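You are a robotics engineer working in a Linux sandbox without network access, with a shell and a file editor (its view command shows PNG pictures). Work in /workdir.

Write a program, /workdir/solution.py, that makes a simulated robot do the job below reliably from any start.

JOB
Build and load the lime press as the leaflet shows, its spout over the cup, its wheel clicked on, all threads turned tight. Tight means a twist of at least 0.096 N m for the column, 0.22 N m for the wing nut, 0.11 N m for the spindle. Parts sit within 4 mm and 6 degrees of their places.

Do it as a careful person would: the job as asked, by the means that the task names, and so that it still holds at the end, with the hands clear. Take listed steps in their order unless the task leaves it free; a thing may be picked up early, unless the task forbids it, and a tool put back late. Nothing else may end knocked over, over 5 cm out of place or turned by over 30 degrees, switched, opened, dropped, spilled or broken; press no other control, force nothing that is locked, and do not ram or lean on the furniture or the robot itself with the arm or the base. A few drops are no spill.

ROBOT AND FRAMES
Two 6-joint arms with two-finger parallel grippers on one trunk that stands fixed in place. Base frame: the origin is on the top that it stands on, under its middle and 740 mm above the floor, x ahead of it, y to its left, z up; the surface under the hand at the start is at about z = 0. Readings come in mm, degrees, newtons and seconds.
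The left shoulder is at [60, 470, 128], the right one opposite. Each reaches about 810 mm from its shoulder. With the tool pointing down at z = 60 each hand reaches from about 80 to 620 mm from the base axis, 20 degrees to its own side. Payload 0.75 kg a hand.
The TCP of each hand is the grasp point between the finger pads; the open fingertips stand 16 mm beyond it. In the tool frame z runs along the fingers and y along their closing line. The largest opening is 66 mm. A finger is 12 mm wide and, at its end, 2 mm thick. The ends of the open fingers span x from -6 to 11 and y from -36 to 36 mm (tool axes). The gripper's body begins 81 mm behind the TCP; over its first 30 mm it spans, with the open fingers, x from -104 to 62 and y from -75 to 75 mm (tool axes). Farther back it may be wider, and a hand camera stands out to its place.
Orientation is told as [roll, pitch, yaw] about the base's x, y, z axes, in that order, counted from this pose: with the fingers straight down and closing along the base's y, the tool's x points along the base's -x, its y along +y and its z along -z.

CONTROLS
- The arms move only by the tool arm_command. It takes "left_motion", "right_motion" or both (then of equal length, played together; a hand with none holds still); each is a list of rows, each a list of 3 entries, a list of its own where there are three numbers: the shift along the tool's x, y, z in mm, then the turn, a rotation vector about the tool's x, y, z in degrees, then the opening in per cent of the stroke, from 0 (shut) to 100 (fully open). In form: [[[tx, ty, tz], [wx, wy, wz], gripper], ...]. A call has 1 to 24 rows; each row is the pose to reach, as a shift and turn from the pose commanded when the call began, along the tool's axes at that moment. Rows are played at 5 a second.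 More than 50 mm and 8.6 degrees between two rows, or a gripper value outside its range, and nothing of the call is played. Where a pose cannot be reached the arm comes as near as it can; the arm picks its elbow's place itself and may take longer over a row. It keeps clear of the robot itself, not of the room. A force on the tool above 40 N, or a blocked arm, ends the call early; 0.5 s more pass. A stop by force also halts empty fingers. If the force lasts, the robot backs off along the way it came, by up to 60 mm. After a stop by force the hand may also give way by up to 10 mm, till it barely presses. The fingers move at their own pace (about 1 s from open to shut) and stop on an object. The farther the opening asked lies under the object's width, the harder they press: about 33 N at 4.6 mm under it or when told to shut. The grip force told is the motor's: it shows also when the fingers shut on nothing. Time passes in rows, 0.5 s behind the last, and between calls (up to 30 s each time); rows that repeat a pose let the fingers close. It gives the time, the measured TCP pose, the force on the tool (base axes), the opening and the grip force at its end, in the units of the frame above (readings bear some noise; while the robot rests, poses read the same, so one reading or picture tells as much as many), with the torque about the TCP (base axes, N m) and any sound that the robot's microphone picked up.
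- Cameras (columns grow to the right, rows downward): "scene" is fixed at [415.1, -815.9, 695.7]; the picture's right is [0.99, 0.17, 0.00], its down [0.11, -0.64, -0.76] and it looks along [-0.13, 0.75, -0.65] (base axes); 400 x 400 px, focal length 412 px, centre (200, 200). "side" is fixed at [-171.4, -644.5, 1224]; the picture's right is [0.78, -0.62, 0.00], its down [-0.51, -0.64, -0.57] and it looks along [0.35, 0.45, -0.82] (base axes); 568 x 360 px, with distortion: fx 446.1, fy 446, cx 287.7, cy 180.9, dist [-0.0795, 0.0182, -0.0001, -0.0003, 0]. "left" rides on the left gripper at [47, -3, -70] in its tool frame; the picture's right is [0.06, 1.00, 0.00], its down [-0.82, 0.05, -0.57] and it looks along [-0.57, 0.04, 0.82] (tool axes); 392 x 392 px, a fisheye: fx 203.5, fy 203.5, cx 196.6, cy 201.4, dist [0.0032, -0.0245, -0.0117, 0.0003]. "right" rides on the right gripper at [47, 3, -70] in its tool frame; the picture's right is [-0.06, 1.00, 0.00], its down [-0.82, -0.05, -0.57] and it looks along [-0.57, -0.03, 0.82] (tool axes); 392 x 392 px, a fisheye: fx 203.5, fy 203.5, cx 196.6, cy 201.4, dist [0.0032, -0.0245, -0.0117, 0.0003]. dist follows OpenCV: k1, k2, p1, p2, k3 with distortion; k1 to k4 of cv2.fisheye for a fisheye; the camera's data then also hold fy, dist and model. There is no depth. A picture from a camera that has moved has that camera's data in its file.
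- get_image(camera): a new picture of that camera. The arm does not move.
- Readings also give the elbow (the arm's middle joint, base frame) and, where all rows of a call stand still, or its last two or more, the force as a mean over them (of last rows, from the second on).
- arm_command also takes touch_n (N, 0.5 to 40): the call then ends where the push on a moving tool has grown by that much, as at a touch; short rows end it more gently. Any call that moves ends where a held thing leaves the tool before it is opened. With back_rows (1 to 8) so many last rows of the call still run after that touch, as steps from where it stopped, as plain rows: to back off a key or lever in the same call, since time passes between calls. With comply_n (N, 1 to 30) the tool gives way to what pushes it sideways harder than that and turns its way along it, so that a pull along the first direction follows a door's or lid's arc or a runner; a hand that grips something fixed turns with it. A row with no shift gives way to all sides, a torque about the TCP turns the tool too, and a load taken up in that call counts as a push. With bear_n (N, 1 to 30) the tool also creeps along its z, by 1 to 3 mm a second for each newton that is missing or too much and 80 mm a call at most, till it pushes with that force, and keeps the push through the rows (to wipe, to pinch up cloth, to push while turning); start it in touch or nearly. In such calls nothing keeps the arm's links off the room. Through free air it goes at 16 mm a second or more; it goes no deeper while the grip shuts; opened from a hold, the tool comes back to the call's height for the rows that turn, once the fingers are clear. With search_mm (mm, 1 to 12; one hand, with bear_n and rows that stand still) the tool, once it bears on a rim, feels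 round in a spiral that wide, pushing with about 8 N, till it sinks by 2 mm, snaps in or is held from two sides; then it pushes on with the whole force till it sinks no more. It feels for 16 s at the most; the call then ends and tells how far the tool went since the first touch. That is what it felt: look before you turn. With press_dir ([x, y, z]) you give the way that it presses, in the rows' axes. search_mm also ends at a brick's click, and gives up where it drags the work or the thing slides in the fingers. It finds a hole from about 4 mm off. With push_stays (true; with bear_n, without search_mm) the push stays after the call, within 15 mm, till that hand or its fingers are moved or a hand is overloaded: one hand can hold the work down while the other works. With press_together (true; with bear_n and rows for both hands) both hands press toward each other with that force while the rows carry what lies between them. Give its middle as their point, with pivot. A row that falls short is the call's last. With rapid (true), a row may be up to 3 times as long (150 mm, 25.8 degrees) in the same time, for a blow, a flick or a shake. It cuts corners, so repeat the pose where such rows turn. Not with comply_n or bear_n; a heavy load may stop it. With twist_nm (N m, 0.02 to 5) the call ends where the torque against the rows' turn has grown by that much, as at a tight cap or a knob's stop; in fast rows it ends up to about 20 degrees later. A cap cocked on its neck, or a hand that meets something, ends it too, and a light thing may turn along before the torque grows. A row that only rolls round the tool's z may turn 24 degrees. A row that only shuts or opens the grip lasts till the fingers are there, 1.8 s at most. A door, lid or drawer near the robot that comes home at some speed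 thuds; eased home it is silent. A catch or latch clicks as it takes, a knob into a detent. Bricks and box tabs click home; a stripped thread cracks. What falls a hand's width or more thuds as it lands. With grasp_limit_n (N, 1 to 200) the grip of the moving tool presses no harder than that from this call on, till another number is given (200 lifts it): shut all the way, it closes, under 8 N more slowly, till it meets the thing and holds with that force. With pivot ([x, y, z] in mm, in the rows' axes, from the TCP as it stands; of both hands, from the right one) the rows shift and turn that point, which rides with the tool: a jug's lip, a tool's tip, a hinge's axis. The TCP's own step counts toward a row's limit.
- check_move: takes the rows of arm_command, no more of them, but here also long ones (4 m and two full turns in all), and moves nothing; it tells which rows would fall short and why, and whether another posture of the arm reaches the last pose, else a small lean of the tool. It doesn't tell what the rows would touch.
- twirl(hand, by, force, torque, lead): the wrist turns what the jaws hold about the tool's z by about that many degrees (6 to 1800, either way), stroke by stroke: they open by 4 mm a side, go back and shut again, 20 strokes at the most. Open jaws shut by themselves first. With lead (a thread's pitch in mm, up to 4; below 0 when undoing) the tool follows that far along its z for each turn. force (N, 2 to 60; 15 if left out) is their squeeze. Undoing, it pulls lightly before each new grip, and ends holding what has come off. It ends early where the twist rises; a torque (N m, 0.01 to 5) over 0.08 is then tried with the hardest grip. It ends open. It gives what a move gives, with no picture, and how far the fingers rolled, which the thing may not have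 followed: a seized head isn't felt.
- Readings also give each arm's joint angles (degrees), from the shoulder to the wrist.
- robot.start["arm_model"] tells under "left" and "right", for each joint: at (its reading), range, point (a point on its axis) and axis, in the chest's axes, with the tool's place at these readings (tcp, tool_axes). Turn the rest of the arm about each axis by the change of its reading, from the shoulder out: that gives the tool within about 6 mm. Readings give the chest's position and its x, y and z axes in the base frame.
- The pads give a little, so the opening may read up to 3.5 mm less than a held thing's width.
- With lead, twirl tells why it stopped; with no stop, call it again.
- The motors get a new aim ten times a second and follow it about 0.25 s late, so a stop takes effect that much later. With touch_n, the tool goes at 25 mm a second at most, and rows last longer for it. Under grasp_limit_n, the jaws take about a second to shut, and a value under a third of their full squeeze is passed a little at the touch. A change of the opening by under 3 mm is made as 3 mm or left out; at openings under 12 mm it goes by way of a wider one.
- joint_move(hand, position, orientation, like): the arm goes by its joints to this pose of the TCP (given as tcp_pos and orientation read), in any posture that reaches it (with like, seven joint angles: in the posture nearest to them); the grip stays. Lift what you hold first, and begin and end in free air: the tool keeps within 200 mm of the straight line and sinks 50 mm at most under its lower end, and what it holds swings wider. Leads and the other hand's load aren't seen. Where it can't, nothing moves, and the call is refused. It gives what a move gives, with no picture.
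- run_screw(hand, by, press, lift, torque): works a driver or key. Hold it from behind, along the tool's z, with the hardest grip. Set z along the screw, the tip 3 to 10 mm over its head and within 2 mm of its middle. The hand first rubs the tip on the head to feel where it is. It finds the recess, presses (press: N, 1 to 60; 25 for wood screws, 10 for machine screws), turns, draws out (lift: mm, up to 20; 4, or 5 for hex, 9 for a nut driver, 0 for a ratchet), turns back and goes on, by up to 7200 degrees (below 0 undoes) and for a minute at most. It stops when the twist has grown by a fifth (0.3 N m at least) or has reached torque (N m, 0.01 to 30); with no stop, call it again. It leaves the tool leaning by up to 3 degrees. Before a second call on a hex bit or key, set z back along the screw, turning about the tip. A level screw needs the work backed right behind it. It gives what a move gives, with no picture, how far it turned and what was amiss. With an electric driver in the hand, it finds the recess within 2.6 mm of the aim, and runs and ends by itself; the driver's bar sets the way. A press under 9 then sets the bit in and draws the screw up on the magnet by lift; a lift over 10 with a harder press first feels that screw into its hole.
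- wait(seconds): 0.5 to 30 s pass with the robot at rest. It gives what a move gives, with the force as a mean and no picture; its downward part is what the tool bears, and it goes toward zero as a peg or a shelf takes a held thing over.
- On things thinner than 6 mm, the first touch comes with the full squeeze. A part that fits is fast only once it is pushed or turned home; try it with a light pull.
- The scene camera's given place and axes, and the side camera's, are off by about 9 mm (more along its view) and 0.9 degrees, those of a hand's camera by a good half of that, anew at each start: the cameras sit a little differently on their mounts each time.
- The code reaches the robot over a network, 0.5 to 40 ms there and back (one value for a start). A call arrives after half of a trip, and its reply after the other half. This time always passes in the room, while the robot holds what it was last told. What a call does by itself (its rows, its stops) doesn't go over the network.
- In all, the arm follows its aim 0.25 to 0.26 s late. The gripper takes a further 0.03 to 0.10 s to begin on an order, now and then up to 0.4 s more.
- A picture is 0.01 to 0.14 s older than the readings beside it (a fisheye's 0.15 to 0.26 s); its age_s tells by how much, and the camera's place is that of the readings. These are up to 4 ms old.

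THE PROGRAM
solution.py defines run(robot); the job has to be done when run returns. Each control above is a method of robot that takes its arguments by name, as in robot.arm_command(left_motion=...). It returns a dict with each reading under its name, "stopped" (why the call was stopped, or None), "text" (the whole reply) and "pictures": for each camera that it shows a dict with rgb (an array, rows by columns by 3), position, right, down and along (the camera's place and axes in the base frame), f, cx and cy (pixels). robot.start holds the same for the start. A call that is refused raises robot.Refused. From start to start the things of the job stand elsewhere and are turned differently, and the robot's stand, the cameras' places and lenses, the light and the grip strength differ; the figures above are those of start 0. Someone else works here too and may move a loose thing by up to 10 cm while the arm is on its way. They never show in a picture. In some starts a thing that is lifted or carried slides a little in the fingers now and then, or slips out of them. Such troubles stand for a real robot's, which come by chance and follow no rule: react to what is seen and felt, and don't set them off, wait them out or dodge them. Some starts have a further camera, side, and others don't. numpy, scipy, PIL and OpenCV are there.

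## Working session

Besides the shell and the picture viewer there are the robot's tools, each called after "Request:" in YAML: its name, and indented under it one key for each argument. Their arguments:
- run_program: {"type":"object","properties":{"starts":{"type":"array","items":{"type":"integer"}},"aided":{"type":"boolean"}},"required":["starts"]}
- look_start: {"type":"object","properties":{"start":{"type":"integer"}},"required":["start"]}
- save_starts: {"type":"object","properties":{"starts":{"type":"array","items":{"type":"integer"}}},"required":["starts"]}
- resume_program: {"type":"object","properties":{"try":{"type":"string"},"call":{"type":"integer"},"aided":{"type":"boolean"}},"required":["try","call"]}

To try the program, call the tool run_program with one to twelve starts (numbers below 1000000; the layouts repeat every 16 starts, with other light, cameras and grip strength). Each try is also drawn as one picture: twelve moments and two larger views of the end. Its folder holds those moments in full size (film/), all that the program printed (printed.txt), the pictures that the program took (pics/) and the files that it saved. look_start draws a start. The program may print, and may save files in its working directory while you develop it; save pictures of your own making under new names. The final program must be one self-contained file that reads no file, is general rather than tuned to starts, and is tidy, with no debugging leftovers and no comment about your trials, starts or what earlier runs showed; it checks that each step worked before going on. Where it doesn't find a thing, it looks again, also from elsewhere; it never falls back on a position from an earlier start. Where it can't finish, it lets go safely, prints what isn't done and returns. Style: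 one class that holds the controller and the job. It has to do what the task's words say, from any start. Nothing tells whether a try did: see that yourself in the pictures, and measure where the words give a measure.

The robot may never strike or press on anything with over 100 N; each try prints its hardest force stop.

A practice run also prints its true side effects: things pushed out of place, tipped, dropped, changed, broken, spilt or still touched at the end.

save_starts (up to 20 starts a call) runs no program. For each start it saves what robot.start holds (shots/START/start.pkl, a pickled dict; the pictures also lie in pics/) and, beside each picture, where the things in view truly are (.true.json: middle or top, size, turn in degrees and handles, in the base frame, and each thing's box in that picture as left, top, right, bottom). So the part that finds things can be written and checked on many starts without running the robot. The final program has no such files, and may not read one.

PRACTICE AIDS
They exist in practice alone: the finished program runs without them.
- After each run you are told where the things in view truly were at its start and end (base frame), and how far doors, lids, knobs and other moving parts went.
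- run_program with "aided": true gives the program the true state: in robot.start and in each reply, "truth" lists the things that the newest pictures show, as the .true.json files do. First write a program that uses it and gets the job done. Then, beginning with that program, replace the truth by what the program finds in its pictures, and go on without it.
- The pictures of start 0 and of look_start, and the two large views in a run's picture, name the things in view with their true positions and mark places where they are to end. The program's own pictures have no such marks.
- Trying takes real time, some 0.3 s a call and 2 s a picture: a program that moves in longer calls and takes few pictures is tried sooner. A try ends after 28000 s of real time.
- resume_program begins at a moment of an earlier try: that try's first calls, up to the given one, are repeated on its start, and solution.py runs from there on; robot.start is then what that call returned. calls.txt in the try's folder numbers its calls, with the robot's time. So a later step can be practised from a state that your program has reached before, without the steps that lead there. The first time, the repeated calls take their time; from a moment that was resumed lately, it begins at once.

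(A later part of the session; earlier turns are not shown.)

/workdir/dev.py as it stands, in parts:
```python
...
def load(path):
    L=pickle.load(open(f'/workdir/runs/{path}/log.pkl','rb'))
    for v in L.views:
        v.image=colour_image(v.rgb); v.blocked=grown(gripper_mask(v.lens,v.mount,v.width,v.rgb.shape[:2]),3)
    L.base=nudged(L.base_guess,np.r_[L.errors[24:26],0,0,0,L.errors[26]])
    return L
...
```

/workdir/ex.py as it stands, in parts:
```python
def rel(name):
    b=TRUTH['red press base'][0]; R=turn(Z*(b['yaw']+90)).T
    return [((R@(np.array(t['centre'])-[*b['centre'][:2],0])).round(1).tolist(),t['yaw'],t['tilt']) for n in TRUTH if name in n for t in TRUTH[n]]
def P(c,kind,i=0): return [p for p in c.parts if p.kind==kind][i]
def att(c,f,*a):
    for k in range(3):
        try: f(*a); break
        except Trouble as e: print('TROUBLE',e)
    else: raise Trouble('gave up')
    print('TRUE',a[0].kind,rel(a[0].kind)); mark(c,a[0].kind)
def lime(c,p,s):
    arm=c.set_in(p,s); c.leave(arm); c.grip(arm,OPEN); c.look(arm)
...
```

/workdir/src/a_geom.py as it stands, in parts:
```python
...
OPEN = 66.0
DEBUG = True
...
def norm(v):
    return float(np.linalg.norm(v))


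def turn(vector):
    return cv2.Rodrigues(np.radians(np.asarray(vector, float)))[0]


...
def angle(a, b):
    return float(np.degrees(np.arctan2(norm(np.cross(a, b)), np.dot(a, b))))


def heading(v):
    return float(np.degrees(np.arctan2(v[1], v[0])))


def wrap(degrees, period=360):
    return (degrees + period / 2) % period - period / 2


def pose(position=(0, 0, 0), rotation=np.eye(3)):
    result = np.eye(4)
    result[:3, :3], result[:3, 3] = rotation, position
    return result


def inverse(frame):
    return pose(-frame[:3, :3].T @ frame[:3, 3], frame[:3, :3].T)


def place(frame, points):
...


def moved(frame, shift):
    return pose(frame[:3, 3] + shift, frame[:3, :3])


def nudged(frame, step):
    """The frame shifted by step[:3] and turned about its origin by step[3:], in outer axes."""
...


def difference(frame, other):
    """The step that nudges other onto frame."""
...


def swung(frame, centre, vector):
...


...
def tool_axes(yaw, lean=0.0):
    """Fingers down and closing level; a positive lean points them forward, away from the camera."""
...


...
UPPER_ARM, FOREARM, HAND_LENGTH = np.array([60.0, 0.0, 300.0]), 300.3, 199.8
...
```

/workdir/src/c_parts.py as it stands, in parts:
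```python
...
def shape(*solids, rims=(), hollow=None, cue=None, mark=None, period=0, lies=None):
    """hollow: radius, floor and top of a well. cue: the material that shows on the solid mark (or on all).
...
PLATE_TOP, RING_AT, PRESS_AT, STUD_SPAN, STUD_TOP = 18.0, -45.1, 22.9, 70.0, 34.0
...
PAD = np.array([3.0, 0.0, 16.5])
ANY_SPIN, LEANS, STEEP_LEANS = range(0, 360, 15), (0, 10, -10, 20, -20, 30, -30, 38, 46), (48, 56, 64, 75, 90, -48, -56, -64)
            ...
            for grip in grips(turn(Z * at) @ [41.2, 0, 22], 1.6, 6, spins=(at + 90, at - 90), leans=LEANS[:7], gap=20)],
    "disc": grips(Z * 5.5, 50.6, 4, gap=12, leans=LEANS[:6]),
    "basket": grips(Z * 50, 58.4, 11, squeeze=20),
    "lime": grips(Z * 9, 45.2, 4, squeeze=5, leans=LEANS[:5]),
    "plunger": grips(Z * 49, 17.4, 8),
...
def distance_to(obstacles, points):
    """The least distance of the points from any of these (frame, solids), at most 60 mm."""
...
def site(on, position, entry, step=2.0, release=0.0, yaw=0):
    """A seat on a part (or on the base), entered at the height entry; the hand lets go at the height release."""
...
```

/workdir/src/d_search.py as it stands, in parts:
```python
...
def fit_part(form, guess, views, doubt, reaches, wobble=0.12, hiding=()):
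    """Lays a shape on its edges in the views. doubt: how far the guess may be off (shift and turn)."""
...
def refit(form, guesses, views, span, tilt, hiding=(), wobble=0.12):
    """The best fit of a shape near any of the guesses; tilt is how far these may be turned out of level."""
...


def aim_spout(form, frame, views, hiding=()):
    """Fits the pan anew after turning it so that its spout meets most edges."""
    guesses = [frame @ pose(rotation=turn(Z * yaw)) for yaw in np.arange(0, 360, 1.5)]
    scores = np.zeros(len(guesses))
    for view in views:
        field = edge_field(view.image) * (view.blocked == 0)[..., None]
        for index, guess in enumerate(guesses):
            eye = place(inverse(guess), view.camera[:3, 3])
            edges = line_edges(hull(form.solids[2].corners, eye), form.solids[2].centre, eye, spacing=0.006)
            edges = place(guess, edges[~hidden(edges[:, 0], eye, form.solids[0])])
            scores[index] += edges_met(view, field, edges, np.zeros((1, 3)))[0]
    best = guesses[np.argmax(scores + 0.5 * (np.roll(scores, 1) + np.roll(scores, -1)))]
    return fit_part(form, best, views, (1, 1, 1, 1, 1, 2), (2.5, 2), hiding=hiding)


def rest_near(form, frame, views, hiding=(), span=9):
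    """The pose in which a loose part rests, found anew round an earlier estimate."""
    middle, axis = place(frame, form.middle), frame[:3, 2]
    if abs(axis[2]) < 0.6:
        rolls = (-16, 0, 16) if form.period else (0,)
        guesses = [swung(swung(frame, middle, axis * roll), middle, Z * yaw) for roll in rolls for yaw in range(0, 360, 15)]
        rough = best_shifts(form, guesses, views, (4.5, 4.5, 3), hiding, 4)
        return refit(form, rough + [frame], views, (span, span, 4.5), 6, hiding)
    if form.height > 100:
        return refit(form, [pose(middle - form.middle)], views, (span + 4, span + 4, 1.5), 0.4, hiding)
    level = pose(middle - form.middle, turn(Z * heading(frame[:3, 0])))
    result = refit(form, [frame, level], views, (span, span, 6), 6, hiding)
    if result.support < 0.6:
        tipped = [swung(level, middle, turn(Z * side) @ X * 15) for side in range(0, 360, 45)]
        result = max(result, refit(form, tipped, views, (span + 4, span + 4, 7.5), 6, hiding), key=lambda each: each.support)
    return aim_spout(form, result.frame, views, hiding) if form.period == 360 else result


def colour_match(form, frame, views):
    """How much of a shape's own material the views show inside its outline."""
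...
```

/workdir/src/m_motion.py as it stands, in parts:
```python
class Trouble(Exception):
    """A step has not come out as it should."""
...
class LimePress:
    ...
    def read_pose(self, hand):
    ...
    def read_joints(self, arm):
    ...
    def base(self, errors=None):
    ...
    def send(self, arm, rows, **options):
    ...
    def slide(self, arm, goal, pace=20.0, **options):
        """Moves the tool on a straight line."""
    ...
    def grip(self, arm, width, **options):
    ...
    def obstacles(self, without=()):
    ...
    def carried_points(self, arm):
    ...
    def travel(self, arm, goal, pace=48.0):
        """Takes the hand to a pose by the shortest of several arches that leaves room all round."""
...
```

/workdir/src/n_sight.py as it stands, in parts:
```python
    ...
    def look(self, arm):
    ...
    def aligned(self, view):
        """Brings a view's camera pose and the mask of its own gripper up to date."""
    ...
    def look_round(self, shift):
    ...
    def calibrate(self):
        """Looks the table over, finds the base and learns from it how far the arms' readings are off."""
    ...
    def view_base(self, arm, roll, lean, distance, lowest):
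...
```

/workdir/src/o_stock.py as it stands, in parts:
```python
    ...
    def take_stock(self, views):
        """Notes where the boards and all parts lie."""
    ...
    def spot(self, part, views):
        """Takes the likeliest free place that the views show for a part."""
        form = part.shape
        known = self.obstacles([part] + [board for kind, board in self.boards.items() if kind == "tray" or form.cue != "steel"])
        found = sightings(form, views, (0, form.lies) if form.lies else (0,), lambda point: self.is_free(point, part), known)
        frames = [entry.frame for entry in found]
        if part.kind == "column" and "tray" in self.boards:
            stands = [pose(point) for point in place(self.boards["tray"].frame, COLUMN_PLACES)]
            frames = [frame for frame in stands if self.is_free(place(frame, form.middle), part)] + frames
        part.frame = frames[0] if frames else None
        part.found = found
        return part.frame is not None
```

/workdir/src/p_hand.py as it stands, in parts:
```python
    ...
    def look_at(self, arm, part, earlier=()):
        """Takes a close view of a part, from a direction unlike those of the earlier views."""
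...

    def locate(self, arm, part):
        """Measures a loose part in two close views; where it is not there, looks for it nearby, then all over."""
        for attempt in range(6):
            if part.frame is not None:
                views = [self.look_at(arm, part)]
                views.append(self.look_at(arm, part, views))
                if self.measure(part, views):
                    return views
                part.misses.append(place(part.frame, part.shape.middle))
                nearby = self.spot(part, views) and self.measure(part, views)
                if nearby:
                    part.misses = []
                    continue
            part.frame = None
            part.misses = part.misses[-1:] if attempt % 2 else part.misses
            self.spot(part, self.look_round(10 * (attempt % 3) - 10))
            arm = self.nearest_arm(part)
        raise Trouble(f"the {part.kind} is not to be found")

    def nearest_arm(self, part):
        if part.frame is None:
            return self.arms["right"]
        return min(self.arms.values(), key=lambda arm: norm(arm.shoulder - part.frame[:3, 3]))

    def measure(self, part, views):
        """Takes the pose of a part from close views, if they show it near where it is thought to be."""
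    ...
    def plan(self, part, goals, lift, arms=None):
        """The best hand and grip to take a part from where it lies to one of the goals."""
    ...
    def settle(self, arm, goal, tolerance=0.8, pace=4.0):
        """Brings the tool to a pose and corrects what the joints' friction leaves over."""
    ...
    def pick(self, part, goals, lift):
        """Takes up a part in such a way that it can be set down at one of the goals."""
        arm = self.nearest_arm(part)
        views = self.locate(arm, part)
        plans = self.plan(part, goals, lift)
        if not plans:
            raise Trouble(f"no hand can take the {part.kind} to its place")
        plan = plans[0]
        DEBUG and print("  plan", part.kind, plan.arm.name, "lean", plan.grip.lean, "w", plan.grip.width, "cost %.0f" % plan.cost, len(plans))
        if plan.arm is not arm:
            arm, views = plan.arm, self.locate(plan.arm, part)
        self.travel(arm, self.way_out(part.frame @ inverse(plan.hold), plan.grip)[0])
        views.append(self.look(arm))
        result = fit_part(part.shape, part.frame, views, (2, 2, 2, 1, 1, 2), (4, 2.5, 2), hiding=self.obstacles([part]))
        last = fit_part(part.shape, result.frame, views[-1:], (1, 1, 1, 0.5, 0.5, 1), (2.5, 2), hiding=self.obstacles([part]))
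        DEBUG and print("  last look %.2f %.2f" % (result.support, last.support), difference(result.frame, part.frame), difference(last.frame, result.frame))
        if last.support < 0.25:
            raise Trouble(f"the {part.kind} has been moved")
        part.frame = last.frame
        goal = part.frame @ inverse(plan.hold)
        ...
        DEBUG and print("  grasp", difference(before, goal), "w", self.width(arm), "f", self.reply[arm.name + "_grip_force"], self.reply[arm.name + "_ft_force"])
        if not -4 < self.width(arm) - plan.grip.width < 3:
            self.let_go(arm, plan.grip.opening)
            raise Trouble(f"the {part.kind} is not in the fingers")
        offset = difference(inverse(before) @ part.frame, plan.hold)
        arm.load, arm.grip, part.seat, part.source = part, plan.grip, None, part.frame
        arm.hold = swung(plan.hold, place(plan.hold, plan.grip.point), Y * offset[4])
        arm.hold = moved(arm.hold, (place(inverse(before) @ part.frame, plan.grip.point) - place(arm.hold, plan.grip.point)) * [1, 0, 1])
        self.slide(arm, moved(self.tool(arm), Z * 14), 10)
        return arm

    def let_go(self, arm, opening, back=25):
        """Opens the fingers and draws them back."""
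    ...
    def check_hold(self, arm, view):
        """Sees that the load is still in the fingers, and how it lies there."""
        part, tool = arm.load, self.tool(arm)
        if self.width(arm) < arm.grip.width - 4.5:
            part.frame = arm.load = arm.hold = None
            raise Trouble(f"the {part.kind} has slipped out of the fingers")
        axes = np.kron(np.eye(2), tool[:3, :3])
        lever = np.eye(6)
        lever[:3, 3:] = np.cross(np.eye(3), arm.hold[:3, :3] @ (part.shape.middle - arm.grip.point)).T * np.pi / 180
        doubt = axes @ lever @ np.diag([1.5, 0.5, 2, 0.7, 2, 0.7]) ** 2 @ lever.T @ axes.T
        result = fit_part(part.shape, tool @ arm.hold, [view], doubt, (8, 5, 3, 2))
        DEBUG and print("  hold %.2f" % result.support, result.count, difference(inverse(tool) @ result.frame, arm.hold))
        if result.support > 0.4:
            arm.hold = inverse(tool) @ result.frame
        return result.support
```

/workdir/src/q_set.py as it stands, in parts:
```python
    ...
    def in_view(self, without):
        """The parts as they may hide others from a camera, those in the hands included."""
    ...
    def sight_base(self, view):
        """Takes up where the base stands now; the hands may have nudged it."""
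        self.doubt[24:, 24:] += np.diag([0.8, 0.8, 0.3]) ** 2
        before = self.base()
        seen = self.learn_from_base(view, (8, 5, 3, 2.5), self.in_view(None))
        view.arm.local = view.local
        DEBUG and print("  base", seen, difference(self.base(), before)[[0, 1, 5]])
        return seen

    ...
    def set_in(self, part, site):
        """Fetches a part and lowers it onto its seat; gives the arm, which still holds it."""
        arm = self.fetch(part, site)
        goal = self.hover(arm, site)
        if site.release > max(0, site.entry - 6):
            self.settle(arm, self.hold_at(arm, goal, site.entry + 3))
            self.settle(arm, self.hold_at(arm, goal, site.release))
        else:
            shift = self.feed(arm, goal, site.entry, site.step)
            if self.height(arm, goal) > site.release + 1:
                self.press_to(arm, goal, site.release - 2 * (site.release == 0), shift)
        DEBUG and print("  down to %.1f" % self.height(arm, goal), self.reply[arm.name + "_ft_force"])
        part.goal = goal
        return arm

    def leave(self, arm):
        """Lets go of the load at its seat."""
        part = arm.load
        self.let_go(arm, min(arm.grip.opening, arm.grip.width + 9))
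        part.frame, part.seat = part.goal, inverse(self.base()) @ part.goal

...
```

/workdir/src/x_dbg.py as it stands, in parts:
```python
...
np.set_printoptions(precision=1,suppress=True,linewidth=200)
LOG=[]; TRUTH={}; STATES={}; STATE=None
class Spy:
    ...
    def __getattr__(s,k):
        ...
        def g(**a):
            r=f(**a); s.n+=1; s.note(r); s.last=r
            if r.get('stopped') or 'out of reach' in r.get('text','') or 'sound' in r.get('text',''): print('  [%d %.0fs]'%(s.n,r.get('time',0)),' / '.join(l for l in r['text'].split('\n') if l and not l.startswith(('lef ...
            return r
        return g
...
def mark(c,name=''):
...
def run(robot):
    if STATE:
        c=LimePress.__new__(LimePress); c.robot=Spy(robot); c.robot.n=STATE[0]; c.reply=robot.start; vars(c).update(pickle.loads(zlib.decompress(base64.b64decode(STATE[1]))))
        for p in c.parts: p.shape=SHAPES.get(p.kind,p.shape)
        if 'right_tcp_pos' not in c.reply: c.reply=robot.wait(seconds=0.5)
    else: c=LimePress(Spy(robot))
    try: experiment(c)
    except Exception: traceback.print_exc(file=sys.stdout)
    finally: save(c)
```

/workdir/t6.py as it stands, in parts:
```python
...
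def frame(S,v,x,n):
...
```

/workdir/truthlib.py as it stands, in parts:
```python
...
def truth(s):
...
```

```bash
cd /workdir
python3 - <<'E'
s=open('src/d_search.py').read()
s=s.replace('''    result = refit(form, [frame, level], views, (span, span, 6), 6, hiding)
    if result.support < 0.6:
        tipped = [swung(level, middle, turn(Z * side) @ X * 15) for side in range(0, 360, 45)]
        result = max(result, refit(form, tipped, views, (span + 4, span + 4, 7.5), 6, hiding), key=lambda each: each.support)
''','''    result = refit(form, [frame, level], views, (span, span, 6), 6, hiding)
    if result.support < 0.6:
        tipped = [swung(level, middle, turn(Z * side) @ X * 15) for side in range(0, 360, 45)]
        result = max(result, refit(form, tipped, views, (span + 4, span + 4, 7.5), 6, hiding), key=lambda each: each.support)
    flat = refit(form, [levelled(form, result.frame)], views, (3, 3, 3), 0.4, hiding)
    if flat.support > 0.9 * result.support:
        result = flat
''')
s=s.replace('''    level = pose(middle - form.middle, turn(Z * heading(frame[:3, 0])))
''','''    level = levelled(form, frame)
''')
s=s.replace('''def rest_near(''','''def levelled(form, frame):
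    return pose(place(frame, form.middle) - form.middle, turn(Z * heading(frame[:3, 0])))


def rest_near(''')
s=s.replace("return fit_part(form, best, views, (1, 1, 1, 1, 1, 2), (2.5, 2), hiding=hiding)","return fit_part(form, best, views, (1, 1, 0.5, 0.3, 0.3, 2), (2.5, 2), hiding=hiding)")
open('src/d_search.py','w').write(s)

s=open('src/o_stock.py').read()
s=s.replace('''            self.spot(part, views)

''','''            part.frame = next(iter(self.spot(part, views)), None)

''')
s=s.replace('"""Takes the likeliest free place that the views show for a part."""','"""The free places at which the views may show a part, the likeliest first."""')
s=s[:s.index("        part.frame = frames[0] if frames")]+"        return frames\n"
open('src/o_stock.py','w').write(s)

s=open('src/p_hand.py').read()
old=s[s.index("    def locate("):s.index("    def nearest_arm(")]
new='''    def locate(self, part, arm=None):
        """Measures a loose part in two close views; where it is not there, looks for it nearby, then all over."""
        places = [] if part.frame is None else [part.frame]
        for shift in (0, -10, 10, None):
            part.misses = []
            while places and len(part.misses) < 4:
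                part.frame = places.pop(0)
                arm = arm or self.nearest_arm(part)
                views = [self.look_at(arm, part)]
                views.append(self.look_at(arm, part, views))
                if self.measure(part, views):
                    part.misses = []
                    return views
                part.misses.append(place(part.frame, part.shape.middle))
                arm = None
                for part.frame in self.spot(part, views)[:2]:
                    if self.measure(part, views):
                        places.insert(0, part.frame)
                        break
            part.frame, part.misses = None, []
            if shift is not None:
                places = self.spot(part, self.look_round(shift))
        raise Trouble(f"the {part.kind} is not to be found")

'''
s=s.replace(old,new)
s=s.replace('''        if part.frame is None:
            return self.arms["right"]
''','')
s=s.replace('''        arm = self.nearest_arm(part)
        views = self.locate(arm, part)
        plans =''','''        views = self.locate(part)
        plans =''')
s=s.replace('''        if plan.arm is not arm:
            arm, views = plan.arm, self.locate(plan.arm, part)
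''','''        arm = plan.arm
        if arm is not views[0].arm:
            views = self.locate(part, arm)
''')
s=s.replace('''        self.slide(arm, moved(self.tool(arm), Z * 14), 10)
        return arm
''','''        tool, points, obstacles = self.tool(arm), self.carried_points(arm), self.obstacles([part])
        rise = next((rise for rise in range(14, 80, 6) if distance_to(obstacles, place(tool, points) + Z * rise) > 4), 14)
        self.slide(arm, moved(tool, Z * rise), 10)
        return arm
''')
s=s.replace('''        result = fit_part(part.shape, tool @ arm.hold, [view], doubt''','''        doubt[5, 5] += 2.5 ** 2 * (part.shape.period == 360)
        result = fit_part(part.shape, tool @ arm.hold, [view], doubt''')
open('src/p_hand.py','w').write(s)

s=open('src/q_set.py').read()
old=s[s.index("    def leave("):]
new='''    def leave(self, arm, gap=9):
        """Lets go of the load at its seat."""
        part = arm.load
        self.let_go(arm, min(arm.grip.opening, arm.grip.width + gap))
        part.frame, part.seat = part.goal, inverse(self.base()) @ part.goal

    def two_views(self, arm, part):
        views = [self.look(arm)]
        self.sight_base(views[0])
        views.append(self.look_at(arm, part, views))
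        self.sight_base(views[1])
        return [self.aligned(view) for view in views]

    def inspect(self, part, views, slack=3.8):
        """Checks that a part rests on its seat; it counts as loose again if it is seen to lie otherwise."""
        form, hiding = part.shape, self.in_view(part)
        seated = refit(form, [part.frame], views, (slack + 1, slack + 1, 1), 0.4, hiding)
        if form.period == 360:
            seated = aim_spout(form, seated.frame, views, hiding)
        loose = refit(form, [part.frame], views, (7.5, 7.5, 12), 4, hiding)
        found = loose if 0.85 * loose.support > seated.support else seated
        error = difference(found.frame, part.frame)
        DEBUG and print("  inspect", part.kind, "%.2f %.2f" % (seated.support, loose.support), error, (inverse(self.base()) @ found.frame)[:3, 3])
        askew = norm(error[3:5]) > 5 or (form.period == 360 and abs(error[5]) > 4)
        if found.support < 0.25 or norm(error[:2]) > slack or abs(error[2]) > 3.5 or askew:
            part.frame, part.seat = found.frame, None
            raise Trouble(f"the {part.kind} does not sit in its place")
        part.frame = nudged(part.frame, error * [1, 1, 0, 0, 0, 1])
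        part.seat = inverse(self.base()) @ part.frame

    def stack(self, part, site):
        arm = self.set_in(part, site)
        self.leave(arm, 4.5 if part.kind == "lime" else 9)
        self.grip(arm, OPEN)
        self.inspect(part, self.two_views(arm, part), 6.5 if part.kind == "lime" else 3.8)
'''
s=s.replace(old,new)
open('src/q_set.py','w').write(s)
E
cat > src/r_turn.py <<'E'

    # ------------------------------------------------------------ turning threads

    def over(self, arm, point, depth, roll):
        """The most upright tool pose that has a point between the pads, with the wrist at this roll."""
        azimuth = heading(point - arm.shoulder)
        for lean in np.arange(0, 40, 0.5):
            axes = tool_axes(azimuth, lean)
            tool = pose(point - axes[:, 2] * (PAD[2] - depth), axes)
            if norm(tool[:3, 3] - HAND_LENGTH * tool[:3, 2] - arm.shoulder) < 599:
                break
        return tool @ pose(rotation=turn(Z * roll))

    def twist(self, arm):
        """The torque that the wrist exerts clockwise."""
        return -float(self.read_pose(arm.name)[:3, 2] @ self.reply[arm.name + "_moment"])

    def roll(self, arm, by, pace=23.0, **options):
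        """Rolls the wrist; gives how far it has gone."""
        start = self.read_joints(arm)[5]
        steps = np.linspace(0, by, int(abs(by) / pace) + 2)[1:]
        self.send(arm, [pose(rotation=turn(Z * step)) for step in steps], **options)
        return self.read_joints(arm)[5] - start

    def come_over(self, arm, part, thread, roll):
        """Lowers the open fingers round a threaded part; gives the pose for turning it."""
        def at(rise):
            return self.over(arm, place(part.frame, Z * (thread.height + rise)), thread.depth, roll)

        clear = part.shape.height - thread.height + thread.depth + 10
        self.grip(arm, thread.opening, grasp_limit_n=thread.squeeze)
        self.travel(arm, at(clear), pace=36)
        self.sight_base(self.look(arm))
        self.slide(arm, at(clear / 2), 8)
        self.settle(arm, at(0))

    def wind(self, part, thread):
        """Turns a part down its thread, stroke by stroke, and tightens it."""
        point = place(part.frame, Z * thread.height)
        arm = min(self.arms.values(), key=lambda arm: norm(arm.shoulder - point))
        start = -90.0
        if part.kind == "nut":
            start = np.clip(wrap(heading(point - arm.shoulder) - heading(part.frame[:3, 0]) + 90, 180) - 90, -160, -20)
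        self.come_over(arm, part, thread, start)
        DEBUG and print("  wind", part.kind, arm.name, "lean %.1f" % angle(self.tool(arm)[:3, 2], -Z), "start %.0f" % start, self.read_joints(arm))
        total = 0.0
        for stroke in range(thread.strokes):
            before = self.tool(arm)
            self.grip(arm, 0, grasp_limit_n=thread.squeeze)
            width, pulled = self.width(arm), difference(self.tool(arm), before)
            gone = self.roll(arm, 180, twist_nm=thread.notice)
            total += gone
            DEBUG and print("  stroke %d w %.1f pull" % (stroke, width), pulled[:3], "gone %.0f total %.0f M %.2f w %.1f" % (gone, total, self.twist(arm), self.width(arm)), difference(self.tool(arm), before)[:3], self.reply[arm.name + "_ft_force"], [x for x in rel(part.kind) if abs(x[0][0] - 23) < 9 and abs(x[0][1] - part.seat[1, 3]) < 9])
            if self.reply["stopped"] and self.tighten(arm, thread):
                break
            self.grip(arm, thread.opening)
            self.roll(arm, start - self.read_joints(arm)[5])
            if stroke % 2:
                self.sight_base(self.look(arm))
            part.seat = moved(part.seat, -Z * min(thread.pitch * gone / 360, part.seat[2, 3] - thread.lowest))
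            part.frame = self.base() @ part.seat
            goal = self.over(arm, place(part.frame, Z * thread.height), thread.depth, start)
            error = difference(self.tool(arm), goal)
            if norm(error[:2]) > 1.0 or abs(error[2]) > 2.0:
                self.settle(arm, goal)
        self.grip(arm, thread.opening, grasp_limit_n=200)
        self.slide(arm, self.over(arm, place(part.frame, Z * (part.shape.height + thread.depth + 10)), thread.depth, self.read_joints(arm)[5]), 12)
        return arm

    def tighten(self, arm, thread):
        """Turns on in small steps with the full squeeze; tells whether the thread holds the wanted torque."""
        self.grip(arm, 0, grasp_limit_n=200)
        start, log, held = self.read_joints(arm)[5], [], 0
        for step in range(thread.steps):
            self.roll(arm, 5)
            log.append("%.1f:%.2f" % (5 * (step + 1) - self.read_joints(arm)[5] + start, self.twist(arm)))
            held = held + 1 if self.twist(arm) > thread.torque else 0
            if held >= thread.hold or self.read_joints(arm)[5] > 160:
                break
        DEBUG and print("  tighten", " ".join(log), "w", self.width(arm))
        return held >= thread.hold
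E
cat >> src/c_parts.py <<'E'


THREADS = {
    "column": Data(height=126, depth=13, opening=31, squeeze=16, notice=0.06, torque=0.16, hold=3, steps=10, pitch=1.25, lowest=18, strokes=14),
    "nut": Data(height=6, depth=3, opening=50, squeeze=200, notice=0.07, torque=0.34, hold=1, steps=22, pitch=1.25, lowest=173, strokes=14),
    "spindle": Data(height=58, depth=7, opening=40, squeeze=14, notice=0.06, torque=0.2, hold=2, steps=10, pitch=2, lowest=126, strokes=40),
}
E
python3 - <<'E'
s=open('ex.py').read()
s=s[:s.index("def lime(")]+'''def thread(c,p,s):
    if p.seat is None:
        arm=c.set_in(p,s); c.leave(arm); p.frame=moved(p.frame,Z*s.release); p.seat=moved(p.seat,Z*s.release); c.sight_base(c.look(arm)); print('TRUE',rel(p.kind)); mark(c,'set')
    arm=c.wind(p,THREADS[p.kind]); c.sight_base(c.look(arm))
def experiment(c):
    if not c.parts:
        views=c.calibrate(); c.take_stock(views)
        for arm in c.arms.values():
            for roll,lean,d in ((0,25,170),(50,5,170),(-50,5,170)): c.view_base(arm,roll,lean,d,120)
        mark(c)
    cup,pan,disc,basket,plunger,bar=(P(c,k) for k in('cup','pan','disc','basket','plunger','crossbar'))
    S=[(c.stack,cup,site(None,[RING_AT,0,PLATE_TOP],7.3)),(c.stack,pan,site(None,[PRESS_AT,0,52],8,1.6,yaw=180)),(c.stack,disc,site(pan,[0,0,11.2],8,1.3)),(c.stack,basket,site(disc,[0,0,0],8))]
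    S+=[(c.stack,P(c,'lime',i),site(basket,[0,0,8+12*i],54-12*i,release=54-12*i)) for i in(0,1)]+[(c.stack,plunger,site(basket,[0,0,32],30))]
    S+=[(lambda p,s:thread(c,p,s),P(c,'column',i),site(None,[PRESS_AT,y,18],16,2,release=5)) for i,y in enumerate((70,-70))]
    S+=[(c.stack,bar,site(None,[PRESS_AT,0,158],27,1.0,yaw=90))]
    for f,p,s in S:
        if not getattr(p,'done',0): att(c,f,p,s)
'''
s=s.replace("    print('TRUE',a[0].kind","    a[0].done=1; print('TRUE',a[0].kind")
open('ex.py','w').write(s)
s=open('src/q_set.py').read()
s=s.replace('''        if site.release > max(0, site.entry - 6):''','''        if site.release > max(0, site.entry - 3):''')
s=s.replace("site.release - 2 * (site.release == 0), shift)","site.release - 2, shift)")
open('src/q_set.py','w').write(s)
E
./build.sh ex.py && python3 - <<'E'
from truthlib import truth
for s in range(16):
    T=truth(s); print(s,[t['centre'][:2] for t in T if 'base' in t['name']],'nuts',[t['tilt'] for t in T if 'nut' in t['name']],'sp',[(t['centre'][:2],t['yaw'],t['tilt']) for t in T if 'spindle' in t['name']],[(t['name'][-4:],t['tilt']) for t in T if t['tilt']>2 and 'nut' not in t['name'] and 'spin' not in t['name']])
E
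```

```text
0 [[306.0, -30.0]] nuts [90, 90] sp [([544.0, -387.0], -58.0, 81)] [(' pan', 16)]
1 [[356.0, -30.0]] nuts [90, 73] sp [([457.0, -131.0], 102.0, 81)] [(' pan', 11)]
2 [[306.0, -30.0]] nuts [0, 90] sp [([453.0, -307.0], 51.0, 94)] []
3 [[356.0, 20.0]] nuts [0, 0] sp [([492.0, -356.0], -125.0, 69)] []
4 [[355.0, 70.0]] nuts [85, 90] sp [([543.0, -168.0], 80.0, 81)] []
5 [[355.0, 20.0]] nuts [91, 0] sp [([402.0, -416.0], 124.0, 81)] []
6 [[356.0, 20.0]] nuts [90, 0] sp [([484.0, -98.0], 56.0, 81)] [(' pan', 15)]
7 [[356.0, -80.0]] nuts [0, 90] sp [([519.0, -378.0], -21.0, 69)] [(' pan', 15)]
8 [[356.0, 20.0]] nuts [0, 0] sp [([411.0, -376.0], -30.0, 69)] [(' pan', 14)]
9 [[306.0, -30.0]] nuts [0, 0] sp [([423.0, -313.0], 98.0, 81)] [(' pan', 12)]
10 [[356.0, -80.0]] nuts [0, 90] sp [([420.0, -462.0], -31.0, 69)] [('disc', 21), (' pan', 16)]
11 [[356.0, 20.0]] nuts [90, 96] sp [([517.0, -293.0], -104.0, 93)] []
12 [[306.0, -30.0]] nuts [95, 96] sp [([460.0, -383.0], 72.0, 93)] []
13 [[356.0, 20.0]] nuts [0, 90] sp [([421.0, -89.0], 89.0, 82)] []
14 [[356.0, -80.0]] nuts [0, 0] sp [([475.0, -357.0], 7.0, 80)] [('disc', 21), (' cup', 21), (' pan', 12)]
15 [[356.0, 20.0]] nuts [85, 0] sp [([471.0, -265.0], -29.0, 81)] [(' pan', 14)]
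```

Request:
run_program:
  starts: [4,14,5]
  aided: true

```text
start 4: the program ran to its end; ended at 841 s after 624 calls; force stops 0; side effects: none; picture: runs/021_start4/film.png
truly, at the start (base frame, mm): red press base middle [355.0, 70.0, 30.0], turned -90.0 degrees; blue juice cup middle [193.0, 352.0, 18.0], turned -63.0 degrees; juice pan middle [499.0, 379.0, 24.0], turned -110.0 degrees; black drain disc middle [346.0, 397.0, 14.0], turned -90.0 degrees; steel basket middle [487.0, 239.0, 41.0], turned -10.0 degrees; lime slice middle [276.0, 323.0, 16.0], turned 90.0 degrees; lime slice middle [276.0, 248.0, 16.0], turned 130.0 degrees; wooden plunger middle [363.0, 265.0, 38.0], turned -90.0 degrees; red crossbar middle [394.0, -181.0, 31.0], turned -93.0 degrees; washer middle [333.0, -90.0, 22.0], turned -93.0 degrees; washer middle [273.0, -87.0, 22.0], turned -93.0 degrees; column middle [468.0, -99.0, 94.0], turned -93.0 degrees; wing nut middle [424.0, -58.0, 9.0], turned 23.0 degrees; column middle [465.0, -159.0, 94.0], turned -93.0 degrees; wing nut middle [200.0, -265.0, 8.0], turned -157.0 degrees; spindle middle [543.0, -168.0, 12.0], turned 80.0 degrees
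truly, at the end (base frame, mm): red press base middle [355.0, 70.0, 30.0], turned -90.0 degrees; blue juice cup middle [311.0, 69.0, 36.0], turned -46.0 degrees; juice pan middle [369.0, 71.0, 66.0], turned -90.0 degrees; black drain disc middle [379.0, 71.0, 67.0], turned -161.0 degrees; steel basket middle [378.0, 70.0, 94.0], turned -29.0 degrees; lime slice middle [376.0, 67.0, 89.0], turned 73.0 degrees; lime slice middle [376.0, 69.0, 77.0], turned 127.0 degrees; wooden plunger middle [379.0, 69.0, 123.0], turned -106.0 degrees; red crossbar middle [378.0, 69.0, 165.0], turned -89.0 degrees; washer middle [333.0, -90.0, 22.0], turned -93.0 degrees; washer middle [273.0, -87.0, 22.0], turned -93.0 degrees; column middle [378.0, 140.0, 102.0], turned -37.0 degrees; wing nut middle [424.0, -58.0, 9.0], turned 23.0 degrees; column middle [378.0, 0.0, 102.0], turned -78.0 degrees; wing nut middle [200.0, -265.0, 8.0], turned -157.0 degrees; spindle middle [543.0, -168.0, 12.0], turned 80.0 degrees
, 1.2]
  base True [-0.  -0.1  0. ]
TRUE [([23.0, 70.0, 102.0], -37.0, 0), ([23.0, -70.0, 107.0], -80.0, 0)]
== mark 512 t=680 set
  base True [ 0.3  0.3 -0. ]
  wind column right lean 2.9 start -90 [ 55.1  46.8  31.2   3.1  98.2 -85.2]
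  stroke 0 w 18.7 pull [-0.1 -0.1  0.1] gone 180 total 180 M 0.12 w 18.3 [-0.6  0.4  0.3] [5.7, 7.1, -1.2] [([23.0, -70.0, 106.0], 99.0, 0)]
  stroke 1 w 18.3 pull [-0.4 -0.9 -0. ] gone 179 total 359 M 0.04 w 18.3 [-1.  -0.6 -0.9] [0.9, 1.6, 4.2] [([23.0, -70.0, 105.0], -83.0, 0)]
  base True [ 0.1 -0.1 -0. ]
  stroke 2 w 18.3 pull [ 0.5 -0.7 -5.3] gone 179 total 538 M 0.06 w 18.3 [-2.5  1.6 -5.9] [-0.9, 1.6, 0.2] [([23.0, -70.0, 105.0], 95.0, 0)]
  stroke 3 w 18.3 pull [-0.9 -0.2  6.6] gone 179 total 717 M 0.04 w 18.3 [-1.   0.1  6.5] [1.2, -1.1, 4.6] [([23.0, -70.0, 104.0], -87.0, 0)]
  base True [-0.1 -0.1  0. ]
  stroke 4 w 18.3 pull [-0.  -0.  -0.1] gone 179 total 897 M 0.05 w 18.3 [-1.8  1.1 -0.4] [0.5, 1.7, -0.8] [([23.0, -70.0, 103.0], 92.0, 0)]
  stroke 5 w 18.3 pull [-1.4 -1.5  0.4] gone 179 total 1076 M 0.06 w 18.3 [-2.4 -0.9  0. ] [3.5, 3.8, 5.4] [([23.0, -70.0, 103.0], -89.0, 0)]
  base True [-0.  -0.1  0. ]
  stroke 6 w 18.3 pull [-0.1 -0.   0.2] gone 179 total 1256 M 0.03 w 18.3 [-3.7  2.5  0.3] [5.7, 10.1, 1.9] [([23.0, -70.0, 102.0], 91.0, 0)]
  [583 792s] right joints allow a turn about the tool's z of: [100.0, -240.0] / stopped in row 8 (right hand): the torque grew by the amount asked; the commanded pose is now the measured one
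  stroke 7 w 18.3 pull [-0.4  0.2 -4.1] gone 155 total 1410 M -0.16 w 18.7 [-0.6  0.5 -4.5] [3.1, 4.4, 6.4] [([23.0, -70.0, 102.0], -67.0, 0)]
  tighten 1.2:0.19 1.0:0.22 1.0:0.19 w 17.9
  base True [-0.3 -0.1 -0. ]
TRUE column [([23.0, 70.0, 102.0], -37.0, 0), ([23.0, -70.0, 102.0], -78.0, 0)]
== mark 591 t=800 column
  measure crossbar [ 394.1 -185.9   32.5] [0.0, -0.0, 1.0] support 0.62 colour 0.89
  plan crossbar right lean 30 w 30 cost 16 6
  last look 0.64 0.65 [0.1 0.1 0.1 0.1 0.2 0. ] [ 0.2 -0.   0.3  0.   0.  -0. ]
  grasp [-0.8 -0.3 -1.3 -0.1  0.5 -0.1] w 29.6 f 32.9 [2.0, 2.2, 0.9]
  base False [0. 0. 0.]
  hold 0.72 349 [ 0.1 -0.   0.9 -0.4  0.3  0.2]
  poke [0. 0.] at [ 0.1 -0.8 32.8] reached 14.1 of entry 27.0 [5.6, 8.0, 0.3]
  down to -0.1 [3.9, 6.1, 2.8]
  base True [-0.3 -0.1 -0.1]
  base True [-0.4  0.5  0. ]
  inspect crossbar 0.66 0.68 [ 0.6 -1.2 -1.3 -0.2  0.5  0.4] [ 23.5  -1.2 156.7]
TRUE crossbar [([23.0, -1.0, 165.0], -89.0, 0)]
== mark 624 t=841 crossbar

start 14: the program ran to its end; ended at 300 s after 222 calls; force stops 0; side effects: none; picture: runs/021_start14/film.png
truly, at the start (base frame, mm): red press base middle [356.0, -80.0, 30.0], turned -90.0 degrees; blue juice cup middle [267.0, 311.0, 23.0], turned 94.0 degrees; juice pan middle [496.0, 308.0, 18.0], turned 164.0 degrees; black drain disc middle [368.0, 299.0, 13.0], turned 130.0 degrees; steel basket middle [463.0, 201.0, 41.0], turned 96.0 degrees; lime slice middle [276.0, 173.0, 16.0], turned 90.0 degrees; lime slice middle [276.0, 98.0, 16.0], turned 130.0 degrees; wooden plunger middle [363.0, 115.0, 38.0], turned -90.0 degrees; red crossbar middle [401.0, -340.0, 31.0], turned -86.0 degrees; washer middle [330.0, -257.0, 22.0], turned -86.0 degrees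; washer middle [270.0, -261.0, 22.0], turned -86.0 degrees; column middle [465.0, -251.0, 94.0], turned -86.0 degrees; wing nut middle [335.0, -325.0, 20.0], turned -86.0 degrees; column middle [469.0, -311.0, 94.0], turned -86.0 degrees; wing nut middle [275.0, -329.0, 20.0], turned -86.0 degrees; spindle middle [475.0, -357.0, 22.0], turned 7.0 degrees
truly, at the end (base frame, mm): red press base middle [355.0, -80.0, 30.0], turned -90.0 degrees; blue juice cup middle [311.0, -81.0, 36.0], turned -21.0 degrees; juice pan middle [369.0, -79.0, 66.0], turned -90.0 degrees; black drain disc middle [378.0, -78.0, 67.0], turned 7.0 degrees; steel basket middle [379.0, -77.0, 94.0], turned 67.0 degrees; lime slice middle [276.0, 173.0, 16.0], turned 90.0 degrees; lime slice middle [276.0, 98.0, 16.0], turned 130.0 degrees; wooden plunger middle [363.0, 115.0, 38.0], turned -90.0 degrees; red crossbar middle [401.0, -340.0, 31.0], turned -86.0 degrees; washer middle [330.0, -257.0, 22.0], turned -86.0 degrees; washer middle [270.0, -261.0, 22.0], turned -86.0 degrees; column middle [465.0, -251.0, 94.0], turned -86.0 degrees; wing nut middle [335.0, -325.0, 20.0], turned -86.0 degrees; column middle [469.0, -311.0, 94.0], turned -86.0 degrees; wing nut middle [275.0, -329.0, 20.0], turned -86.0 degrees; spindle middle [475.0, -357.0, 22.0], turned 7.0 degrees
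0 [4.3, -6.3, 1.3]
  down to 1.0 [3.9, -6.2, 1.9]
  base True [-0.   0.1  0.1]
  base True [-0.4 -0.1  0. ]
  inspect pan 0.70 0.71 [ 0.8  0.   0.6 -0.3 -0.7 -0.2] [23.7  0.  52.6]
TRUE pan [([14.0, 0.0, 66.0], -90.0, 0)]
== mark 132 t=181 pan
  measure disc [367.7 297.8  13.9] [-0.01, 0.34, 0.94] support 0.92 colour 0.94
  plan disc left lean 20 w 50.6 cost 24 56
  last look 0.92 0.93 [ 0.   0.1 -0.  -0.1 -0.1  0.1] [-0.   0.1  0.2 -0.1  0.   0. ]
  grasp [ 0.7  0.1  0.3  0.1 -0.3 -0.2] w 49.8 f 33.3 [-1.2, 0.8, 3.3]
  base True [ 0.2  0.1 -0.1]
  hold 0.63 132 [-0.8  0.2 -0.2  0.  -0.2 -0. ]
  sight pan 0.50 337 [ 0.1 -0.9  0.1 -1.2]
  poke [0. 0.] at [-0.1 -0.8 14.4] reached 7.1 of entry 8.0 [0.3, -1.4, 6.0]
  poke [1.1 0.6] at [2.5 0.5 7.1] reached 2.6 of entry 8.0 [0.4, -0.4, 1.1]
  down to 1.3 [-1.8, 2.5, 4.0]
  base True [ 0.2  0.1 -0. ]
  base True [-0.5 -0.  -0. ]
  inspect disc 0.65 0.59 [-0.9  2.5  1.2 -0.2 -0.1 -0.3] [22.8  1.6 64.5]
TRUE disc [([23.0, 2.0, 67.0], 9.0, 0)]
== mark 171 t=237 disc
  measure basket [464.  200.4  40.5] [0.0, -0.01, 1.0] support 0.50 colour 0.78
  plan basket left lean 20 w 58.4 cost 11 110
  last look 0.51 0.56 [ 0.3  0.2  0.3  0.1 -0.3 -0.2] [-0.   0.1  0.3  0.  -0.1 -0. ]
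  grasp [ 0.4 -0.5 -0.1 -0.1  0.  -0. ] w 58.0 f 19.3 [-0.7, -0.1, 0.8]
  base True [0.1 0.2 0. ]
  hold 0.78 274 [ 0.1  0.1 -1.2  0.1  1.  -0.1]
  sight disc 0.92 26 [ 0.1 -0.2  0.  -0. ]
  poke [0. 0.] at [ 0.8 -2.   9.4] reached 5.0 of entry 8.0 [2.5, -4.8, -0.1]
  down to 2.2 [0.9, -1.3, -1.1]
  base True [0.  0.1 0. ]
  base True [-0.2 -0.3 -0. ]
  inspect basket 0.57 0.57 [ 1.6  0.8 -0.4  1.1  0.9  1.8] [24.4  2.2 62.9]
TRUE basket [([24.0, 3.0, 94.0], 67.0, 0)]
== mark 204 t=279 basket
  measure lime [275.9 171.4  16.4] [-0.0, 0.0, 1.0] support 0.98 colour 0.84
TROUBLE no hand can take the lime to its place
  measure lime [276.  171.4  16.8] [-0.0, 0.0, 1.0] support 0.82 colour 0.75
TROUBLE no hand can take the lime to its place
  measure lime [276.1 171.6  16.5] [0.0, 0.0, 1.0] support 0.95 colour 0.75
TROUBLE no hand can take the lime to its place
Traceback (most recent call last):
  File "solution.py", line 1605, in run
    try: experiment(c)
         ~~~~~~~~~~^^^
  File "solution.py", line 1634, in experiment
    if not getattr(p,'done',0): att(c,f,p,s)
                                ~~~^^^^^^^^^
  File "solution.py", line 1616, in att
    else: raise Trouble('gave up')
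          ^^^^^^^^^^^^^^^^^^^^^^^^
<run_path>.Trouble: gave up

start 5: the program ran to its end; ended at 808 s after 602 calls; force stops 0; side effects: none; picture: runs/021_start5/film.png
truly, at the start (base frame, mm): red press base middle [355.0, 20.0, 30.0], turned -90.0 degrees; blue juice cup middle [219.0, 339.0, 18.0], turned 103.0 degrees; juice pan middle [483.0, 345.0, 24.0], turned 178.0 degrees; black drain disc middle [357.0, 340.0, 14.0], turned -94.0 degrees; steel basket middle [481.0, 173.0, 41.0], turned 82.0 degrees; lime slice middle [270.0, 463.0, 6.0], turned 81.0 degrees; lime slice middle [277.0, 195.0, 16.0], turned 126.0 degrees; wooden plunger middle [365.0, 207.0, 38.0], turned -94.0 degrees; red crossbar middle [401.0, -235.0, 31.0], turned -90.0 degrees; washer middle [336.0, -147.0, 22.0], turned -90.0 degrees; washer middle [276.0, -147.0, 22.0], turned -90.0 degrees; column middle [471.0, -150.0, 94.0], turned -90.0 degrees; wing nut middle [440.0, -308.0, 18.0], turned -87.0 degrees; column middle [471.0, -210.0, 94.0], turned -90.0 degrees; wing nut middle [276.0, -215.0, 20.0], turned -90.0 degrees; spindle middle [402.0, -416.0, 12.0], turned 124.0 degrees
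truly, at the end (base frame, mm): red press base middle [356.0, 20.0, 30.0], turned -90.0 degrees; blue juice cup middle [311.0, 19.0, 36.0], turned 117.0 degrees; juice pan middle [370.0, 20.0, 66.0], turned -91.0 degrees; black drain disc middle [378.0, 20.0, 67.0], turned -127.0 degrees; steel basket middle [378.0, 20.0, 94.0], turned 66.0 degrees; lime slice middle [377.0, 19.0, 89.0], turned 20.0 degrees; wooden plunger middle [379.0, 18.0, 123.0], turned -111.0 degrees; red crossbar middle [378.0, 19.0, 165.0], turned -90.0 degrees; washer middle [336.0, -147.0, 22.0], turned -90.0 degrees; washer middle [276.0, -147.0, 22.0], turned -90.0 degrees; column middle [378.0, 90.0, 102.0], turned -61.0 degrees; wing nut middle [441.0, -307.0, 18.0], turned -88.0 degrees; column middle [378.0, -50.0, 102.0], turned -76.0 degrees; wing nut middle [276.0, -215.0, 20.0], turned -90.0 degrees; spindle middle [402.0, -416.0, 12.0], turned 124.0 degrees; black hand wheel middle [502.0, -368.0, 18.0], turned -22.0 degrees
0.3 start -90 [ 53.2  37.2  49.   -1.2  94.2 -88.8]
  stroke 0 w 18.3 pull [-1.  -0.2  0.1] gone 179 total 179 M 0.04 w 18.3 [-1.   0.5 -0.4] [3.7, 3.6, 1.1] [([23.0, -70.0, 106.0], 121.0, 0)]
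  stroke 1 w 18.3 pull [-0.2 -0.2 -0.9] gone 180 total 359 M 0.03 w 18.3 [-1.9  1.2 -1.4] [0.6, 2.6, 4.7] [([23.0, -70.0, 105.0], -59.0, 0)]
  base True [ 0.   0.1 -0.1]
  stroke 2 w 18.3 pull [0.  0.2 1.1] gone 179 total 538 M 0.07 w 18.3 [-0.2  0.5  0.3] [-0.2, 0.8, 1.7] [([23.0, -70.0, 105.0], 122.0, 0)]
  stroke 3 w 18.3 pull [-0.9 -1.5 -0.1] gone 179 total 717 M 0.07 w 18.3 [-2.6 -0.2 -0.8] [-1.2, -0.1, 0.3] [([23.0, -70.0, 104.0], -57.0, 0)]
  base True [-0.1  0.1 -0. ]
  stroke 4 w 18.3 pull [-0.8  0.1  0.6] gone 179 total 896 M 0.03 w 18.3 [-0.1 -0.2  0.1] [-4.1, -4.8, -0.2] [([23.0, -70.0, 104.0], 124.0, 0)]
  stroke 5 w 18.3 pull [-0.3 -0.2  0.9] gone 179 total 1075 M 0.07 w 18.3 [-1.2  0.5  0.5] [-1.7, -2.1, 0.2] [([23.0, -70.0, 103.0], -56.0, 0)]
  base True [-0. -0. -0.]
  stroke 6 w 18.3 pull [-0.4 -0.5 -0. ] gone 179 total 1254 M 0.07 w 18.3 [-1.8  0.3 -0.4] [-2.3, -2.5, -0.3] [([22.0, -70.0, 102.0], 125.0, 0)]
  stroke 7 w 18.3 pull [ 0.6 -1.  -0.2] gone 179 total 1433 M 0.10 w 18.3 [-2.3  0.5 -0.8] [1.1, 3.1, -0.2] [([22.0, -70.0, 102.0], -54.0, 0)]
  base True [-0.   0.1 -0. ]
  [562 760s] right joints allow a turn about the tool's z of: [240.0, -100.0] / stopped in row 2 (right hand): the torque grew by the amount asked; the commanded pose is now the measured one
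  stroke 8 w 18.3 pull [-0.1 -1.  -2. ] gone 17 total 1450 M -0.19 w 18.6 [-0.5 -0.4 -2.1] [1.9, 5.2, 4.9] [([22.0, -70.0, 102.0], -70.0, 0)]
  tighten 1.2:0.21 1.4:0.23 1.5:0.29 w 18.0
  base True [ 0.2 -0.2 -0. ]
TRUE column [([22.0, 70.0, 102.0], -61.0, 0), ([22.0, -70.0, 102.0], -76.0, 0)]
== mark 570 t=768 column
  measure crossbar [ 403.  -235.2   32. ] [-0.0, 0.0, 1.0] support 0.71 colour 0.88
  plan crossbar right lean 20 w 30 cost 12 11
  last look 0.73 0.76 [-0.1  0.2  0.2  0.1 -0.4 -0. ] [-0.2  0.4  0.1  0.1  0.1  0. ]
  grasp [-0.9 -0.3 -0.6 -0.  -0.3 -0. ] w 29.8 f 33.7 [0.5, -0.6, 5.6]
  base True [-0.1  0.1 -0.1]
  hold 0.84 352 [-1.2 -0.1  1.6 -0.1 -0.   0.1]
  poke [0. 0.] at [-1.1  0.4 29.6] reached 21.7 of entry 27.0 [5.6, 7.2, 1.7]
  down to -0.2 [4.8, 7.7, 0.7]
  base True [ 0.  0. -0.]
  base True [-0.4 -0.2 -0.1]
  inspect crossbar 0.69 0.75 [ 0.1 -0.  -0.7 -0.3  0.3  0.1] [ 23.   -0.  157.3]
TRUE crossbar [([22.0, -1.0, 165.0], -90.0, 0)]
== mark 602 t=808 crossbar
```

```bash
cd /workdir
cat > build.sh <<'E'
#!/bin/bash
# build.sh [experiment file [try:call ...]]
cd /workdir; if [ -n "$1" ]; then cat src/[a-w]_*.py src/x_dbg.py $1 > solution.py; else cat src/[a-w]_*.py src/z_*.py > solution.py; fi
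for a in "${@:2}"; do python3 -c "
import pickle,base64
t,n='$a'.split(':'); n=int(n); T=float([l for l in open('runs/%s/calls.txt'%t) if l.split()[:1]==[str(n)]][0].split()[1])
print('RESUME.append((%r,%d,%r))'%(T,n,base64.b64encode(pickle.load(open('runs/%s/states.pkl'%t,'rb'))[n])))" >> solution.py; done
python3 -m py_compile solution.py
E
python3 - <<'E'
s=open('src/x_dbg.py').read()
s=s.replace("STATE=None","RESUME=[]")
s=s.replace("""    if STATE:
""","""    if RESUME and robot.start.get('time',1)>0:
        if 'right_tcp_pos' not in robot.start: robot.start=robot.wait(seconds=0.5)
        STATE=min(RESUME,key=lambda r:abs(r[0]-robot.start['time']))[1:]
""")
s=s.replace("print('  [%d %.0fs]'%(s.n,r.get('time',0)),' / '.join(l for l in r['text'].split('\\n') if l and not l.startswith(('left_','right_','chest','time')))[:260])","print('  [%d %.0fs]'%(s.n,r.get('time',0)),' / '.join(l.replace('; the commanded pose is now the measured one','') for l in r['text'].split('\\n') if l and not l.startswith(('left_','right_','chest','time')) and 'joints allow' not in l)[:200])")
s=s.replace("or 'sound' in r.get('text','')","or any(w in r.get('text','').lower() for w in('sound','click','thud','crack','heard'))")
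open('src/x_dbg.py','w').write(s)
s=open('src/c_parts.py').read()
s=s.replace("squeeze=5, leans=LEANS[:5])","squeeze=5, leans=LEANS[:8])").replace("gap=12, leans=LEANS[:6])","gap=12, leans=LEANS[:8])")
s=s.replace("torque=0.16, hold=3","torque=0.18, hold=4")
open('src/c_parts.py','w').write(s)
s=open('src/q_set.py').read()
s=s.replace('''        DEBUG and print("  base", seen, difference(self.base(), before)[[0, 1, 5]])''','''        DEBUG and (not seen or norm(difference(self.base(), before)) > 0.7) and print("  base", seen, difference(self.base(), before)[[0, 1, 5]])''')
open('src/q_set.py','w').write(s)
s=open('ex.py').read()
s=s.replace("    for f,p,s in S:","""    S+=[(c.stack,P(c,'washer',i),site(bar,[x,0,12],15,1.3,release=3.5)) for i,x in enumerate((70,-70))]
    S+=[(lambda p,s:thread(c,p,s),P(c,'nut',i),site(bar,[x,0,15],12,1.5,release=5)) for i,x in enumerate((70,-70))]
    S+=[(lambda p,s:thread(c,p,s),P(c,'spindle'),site(bar,[0,0,3],15,1.5,release=7))]
    for f,p,s in S:""")
open('ex.py','w').write(s)
E
./build.sh ex.py 021_start4:624 021_start5:602; tail -c 300 solution.py | head -c 50; head -3 runs/021_start4/calls.txt
```

```text
1WfObusfpPxctU4eyJfYMXnY6jOZ31Z9Jvpsl1+MnfO/rfrM2L1 1.8 s arm_command
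2 2.8 s wait
3 2.8 s get_image
```

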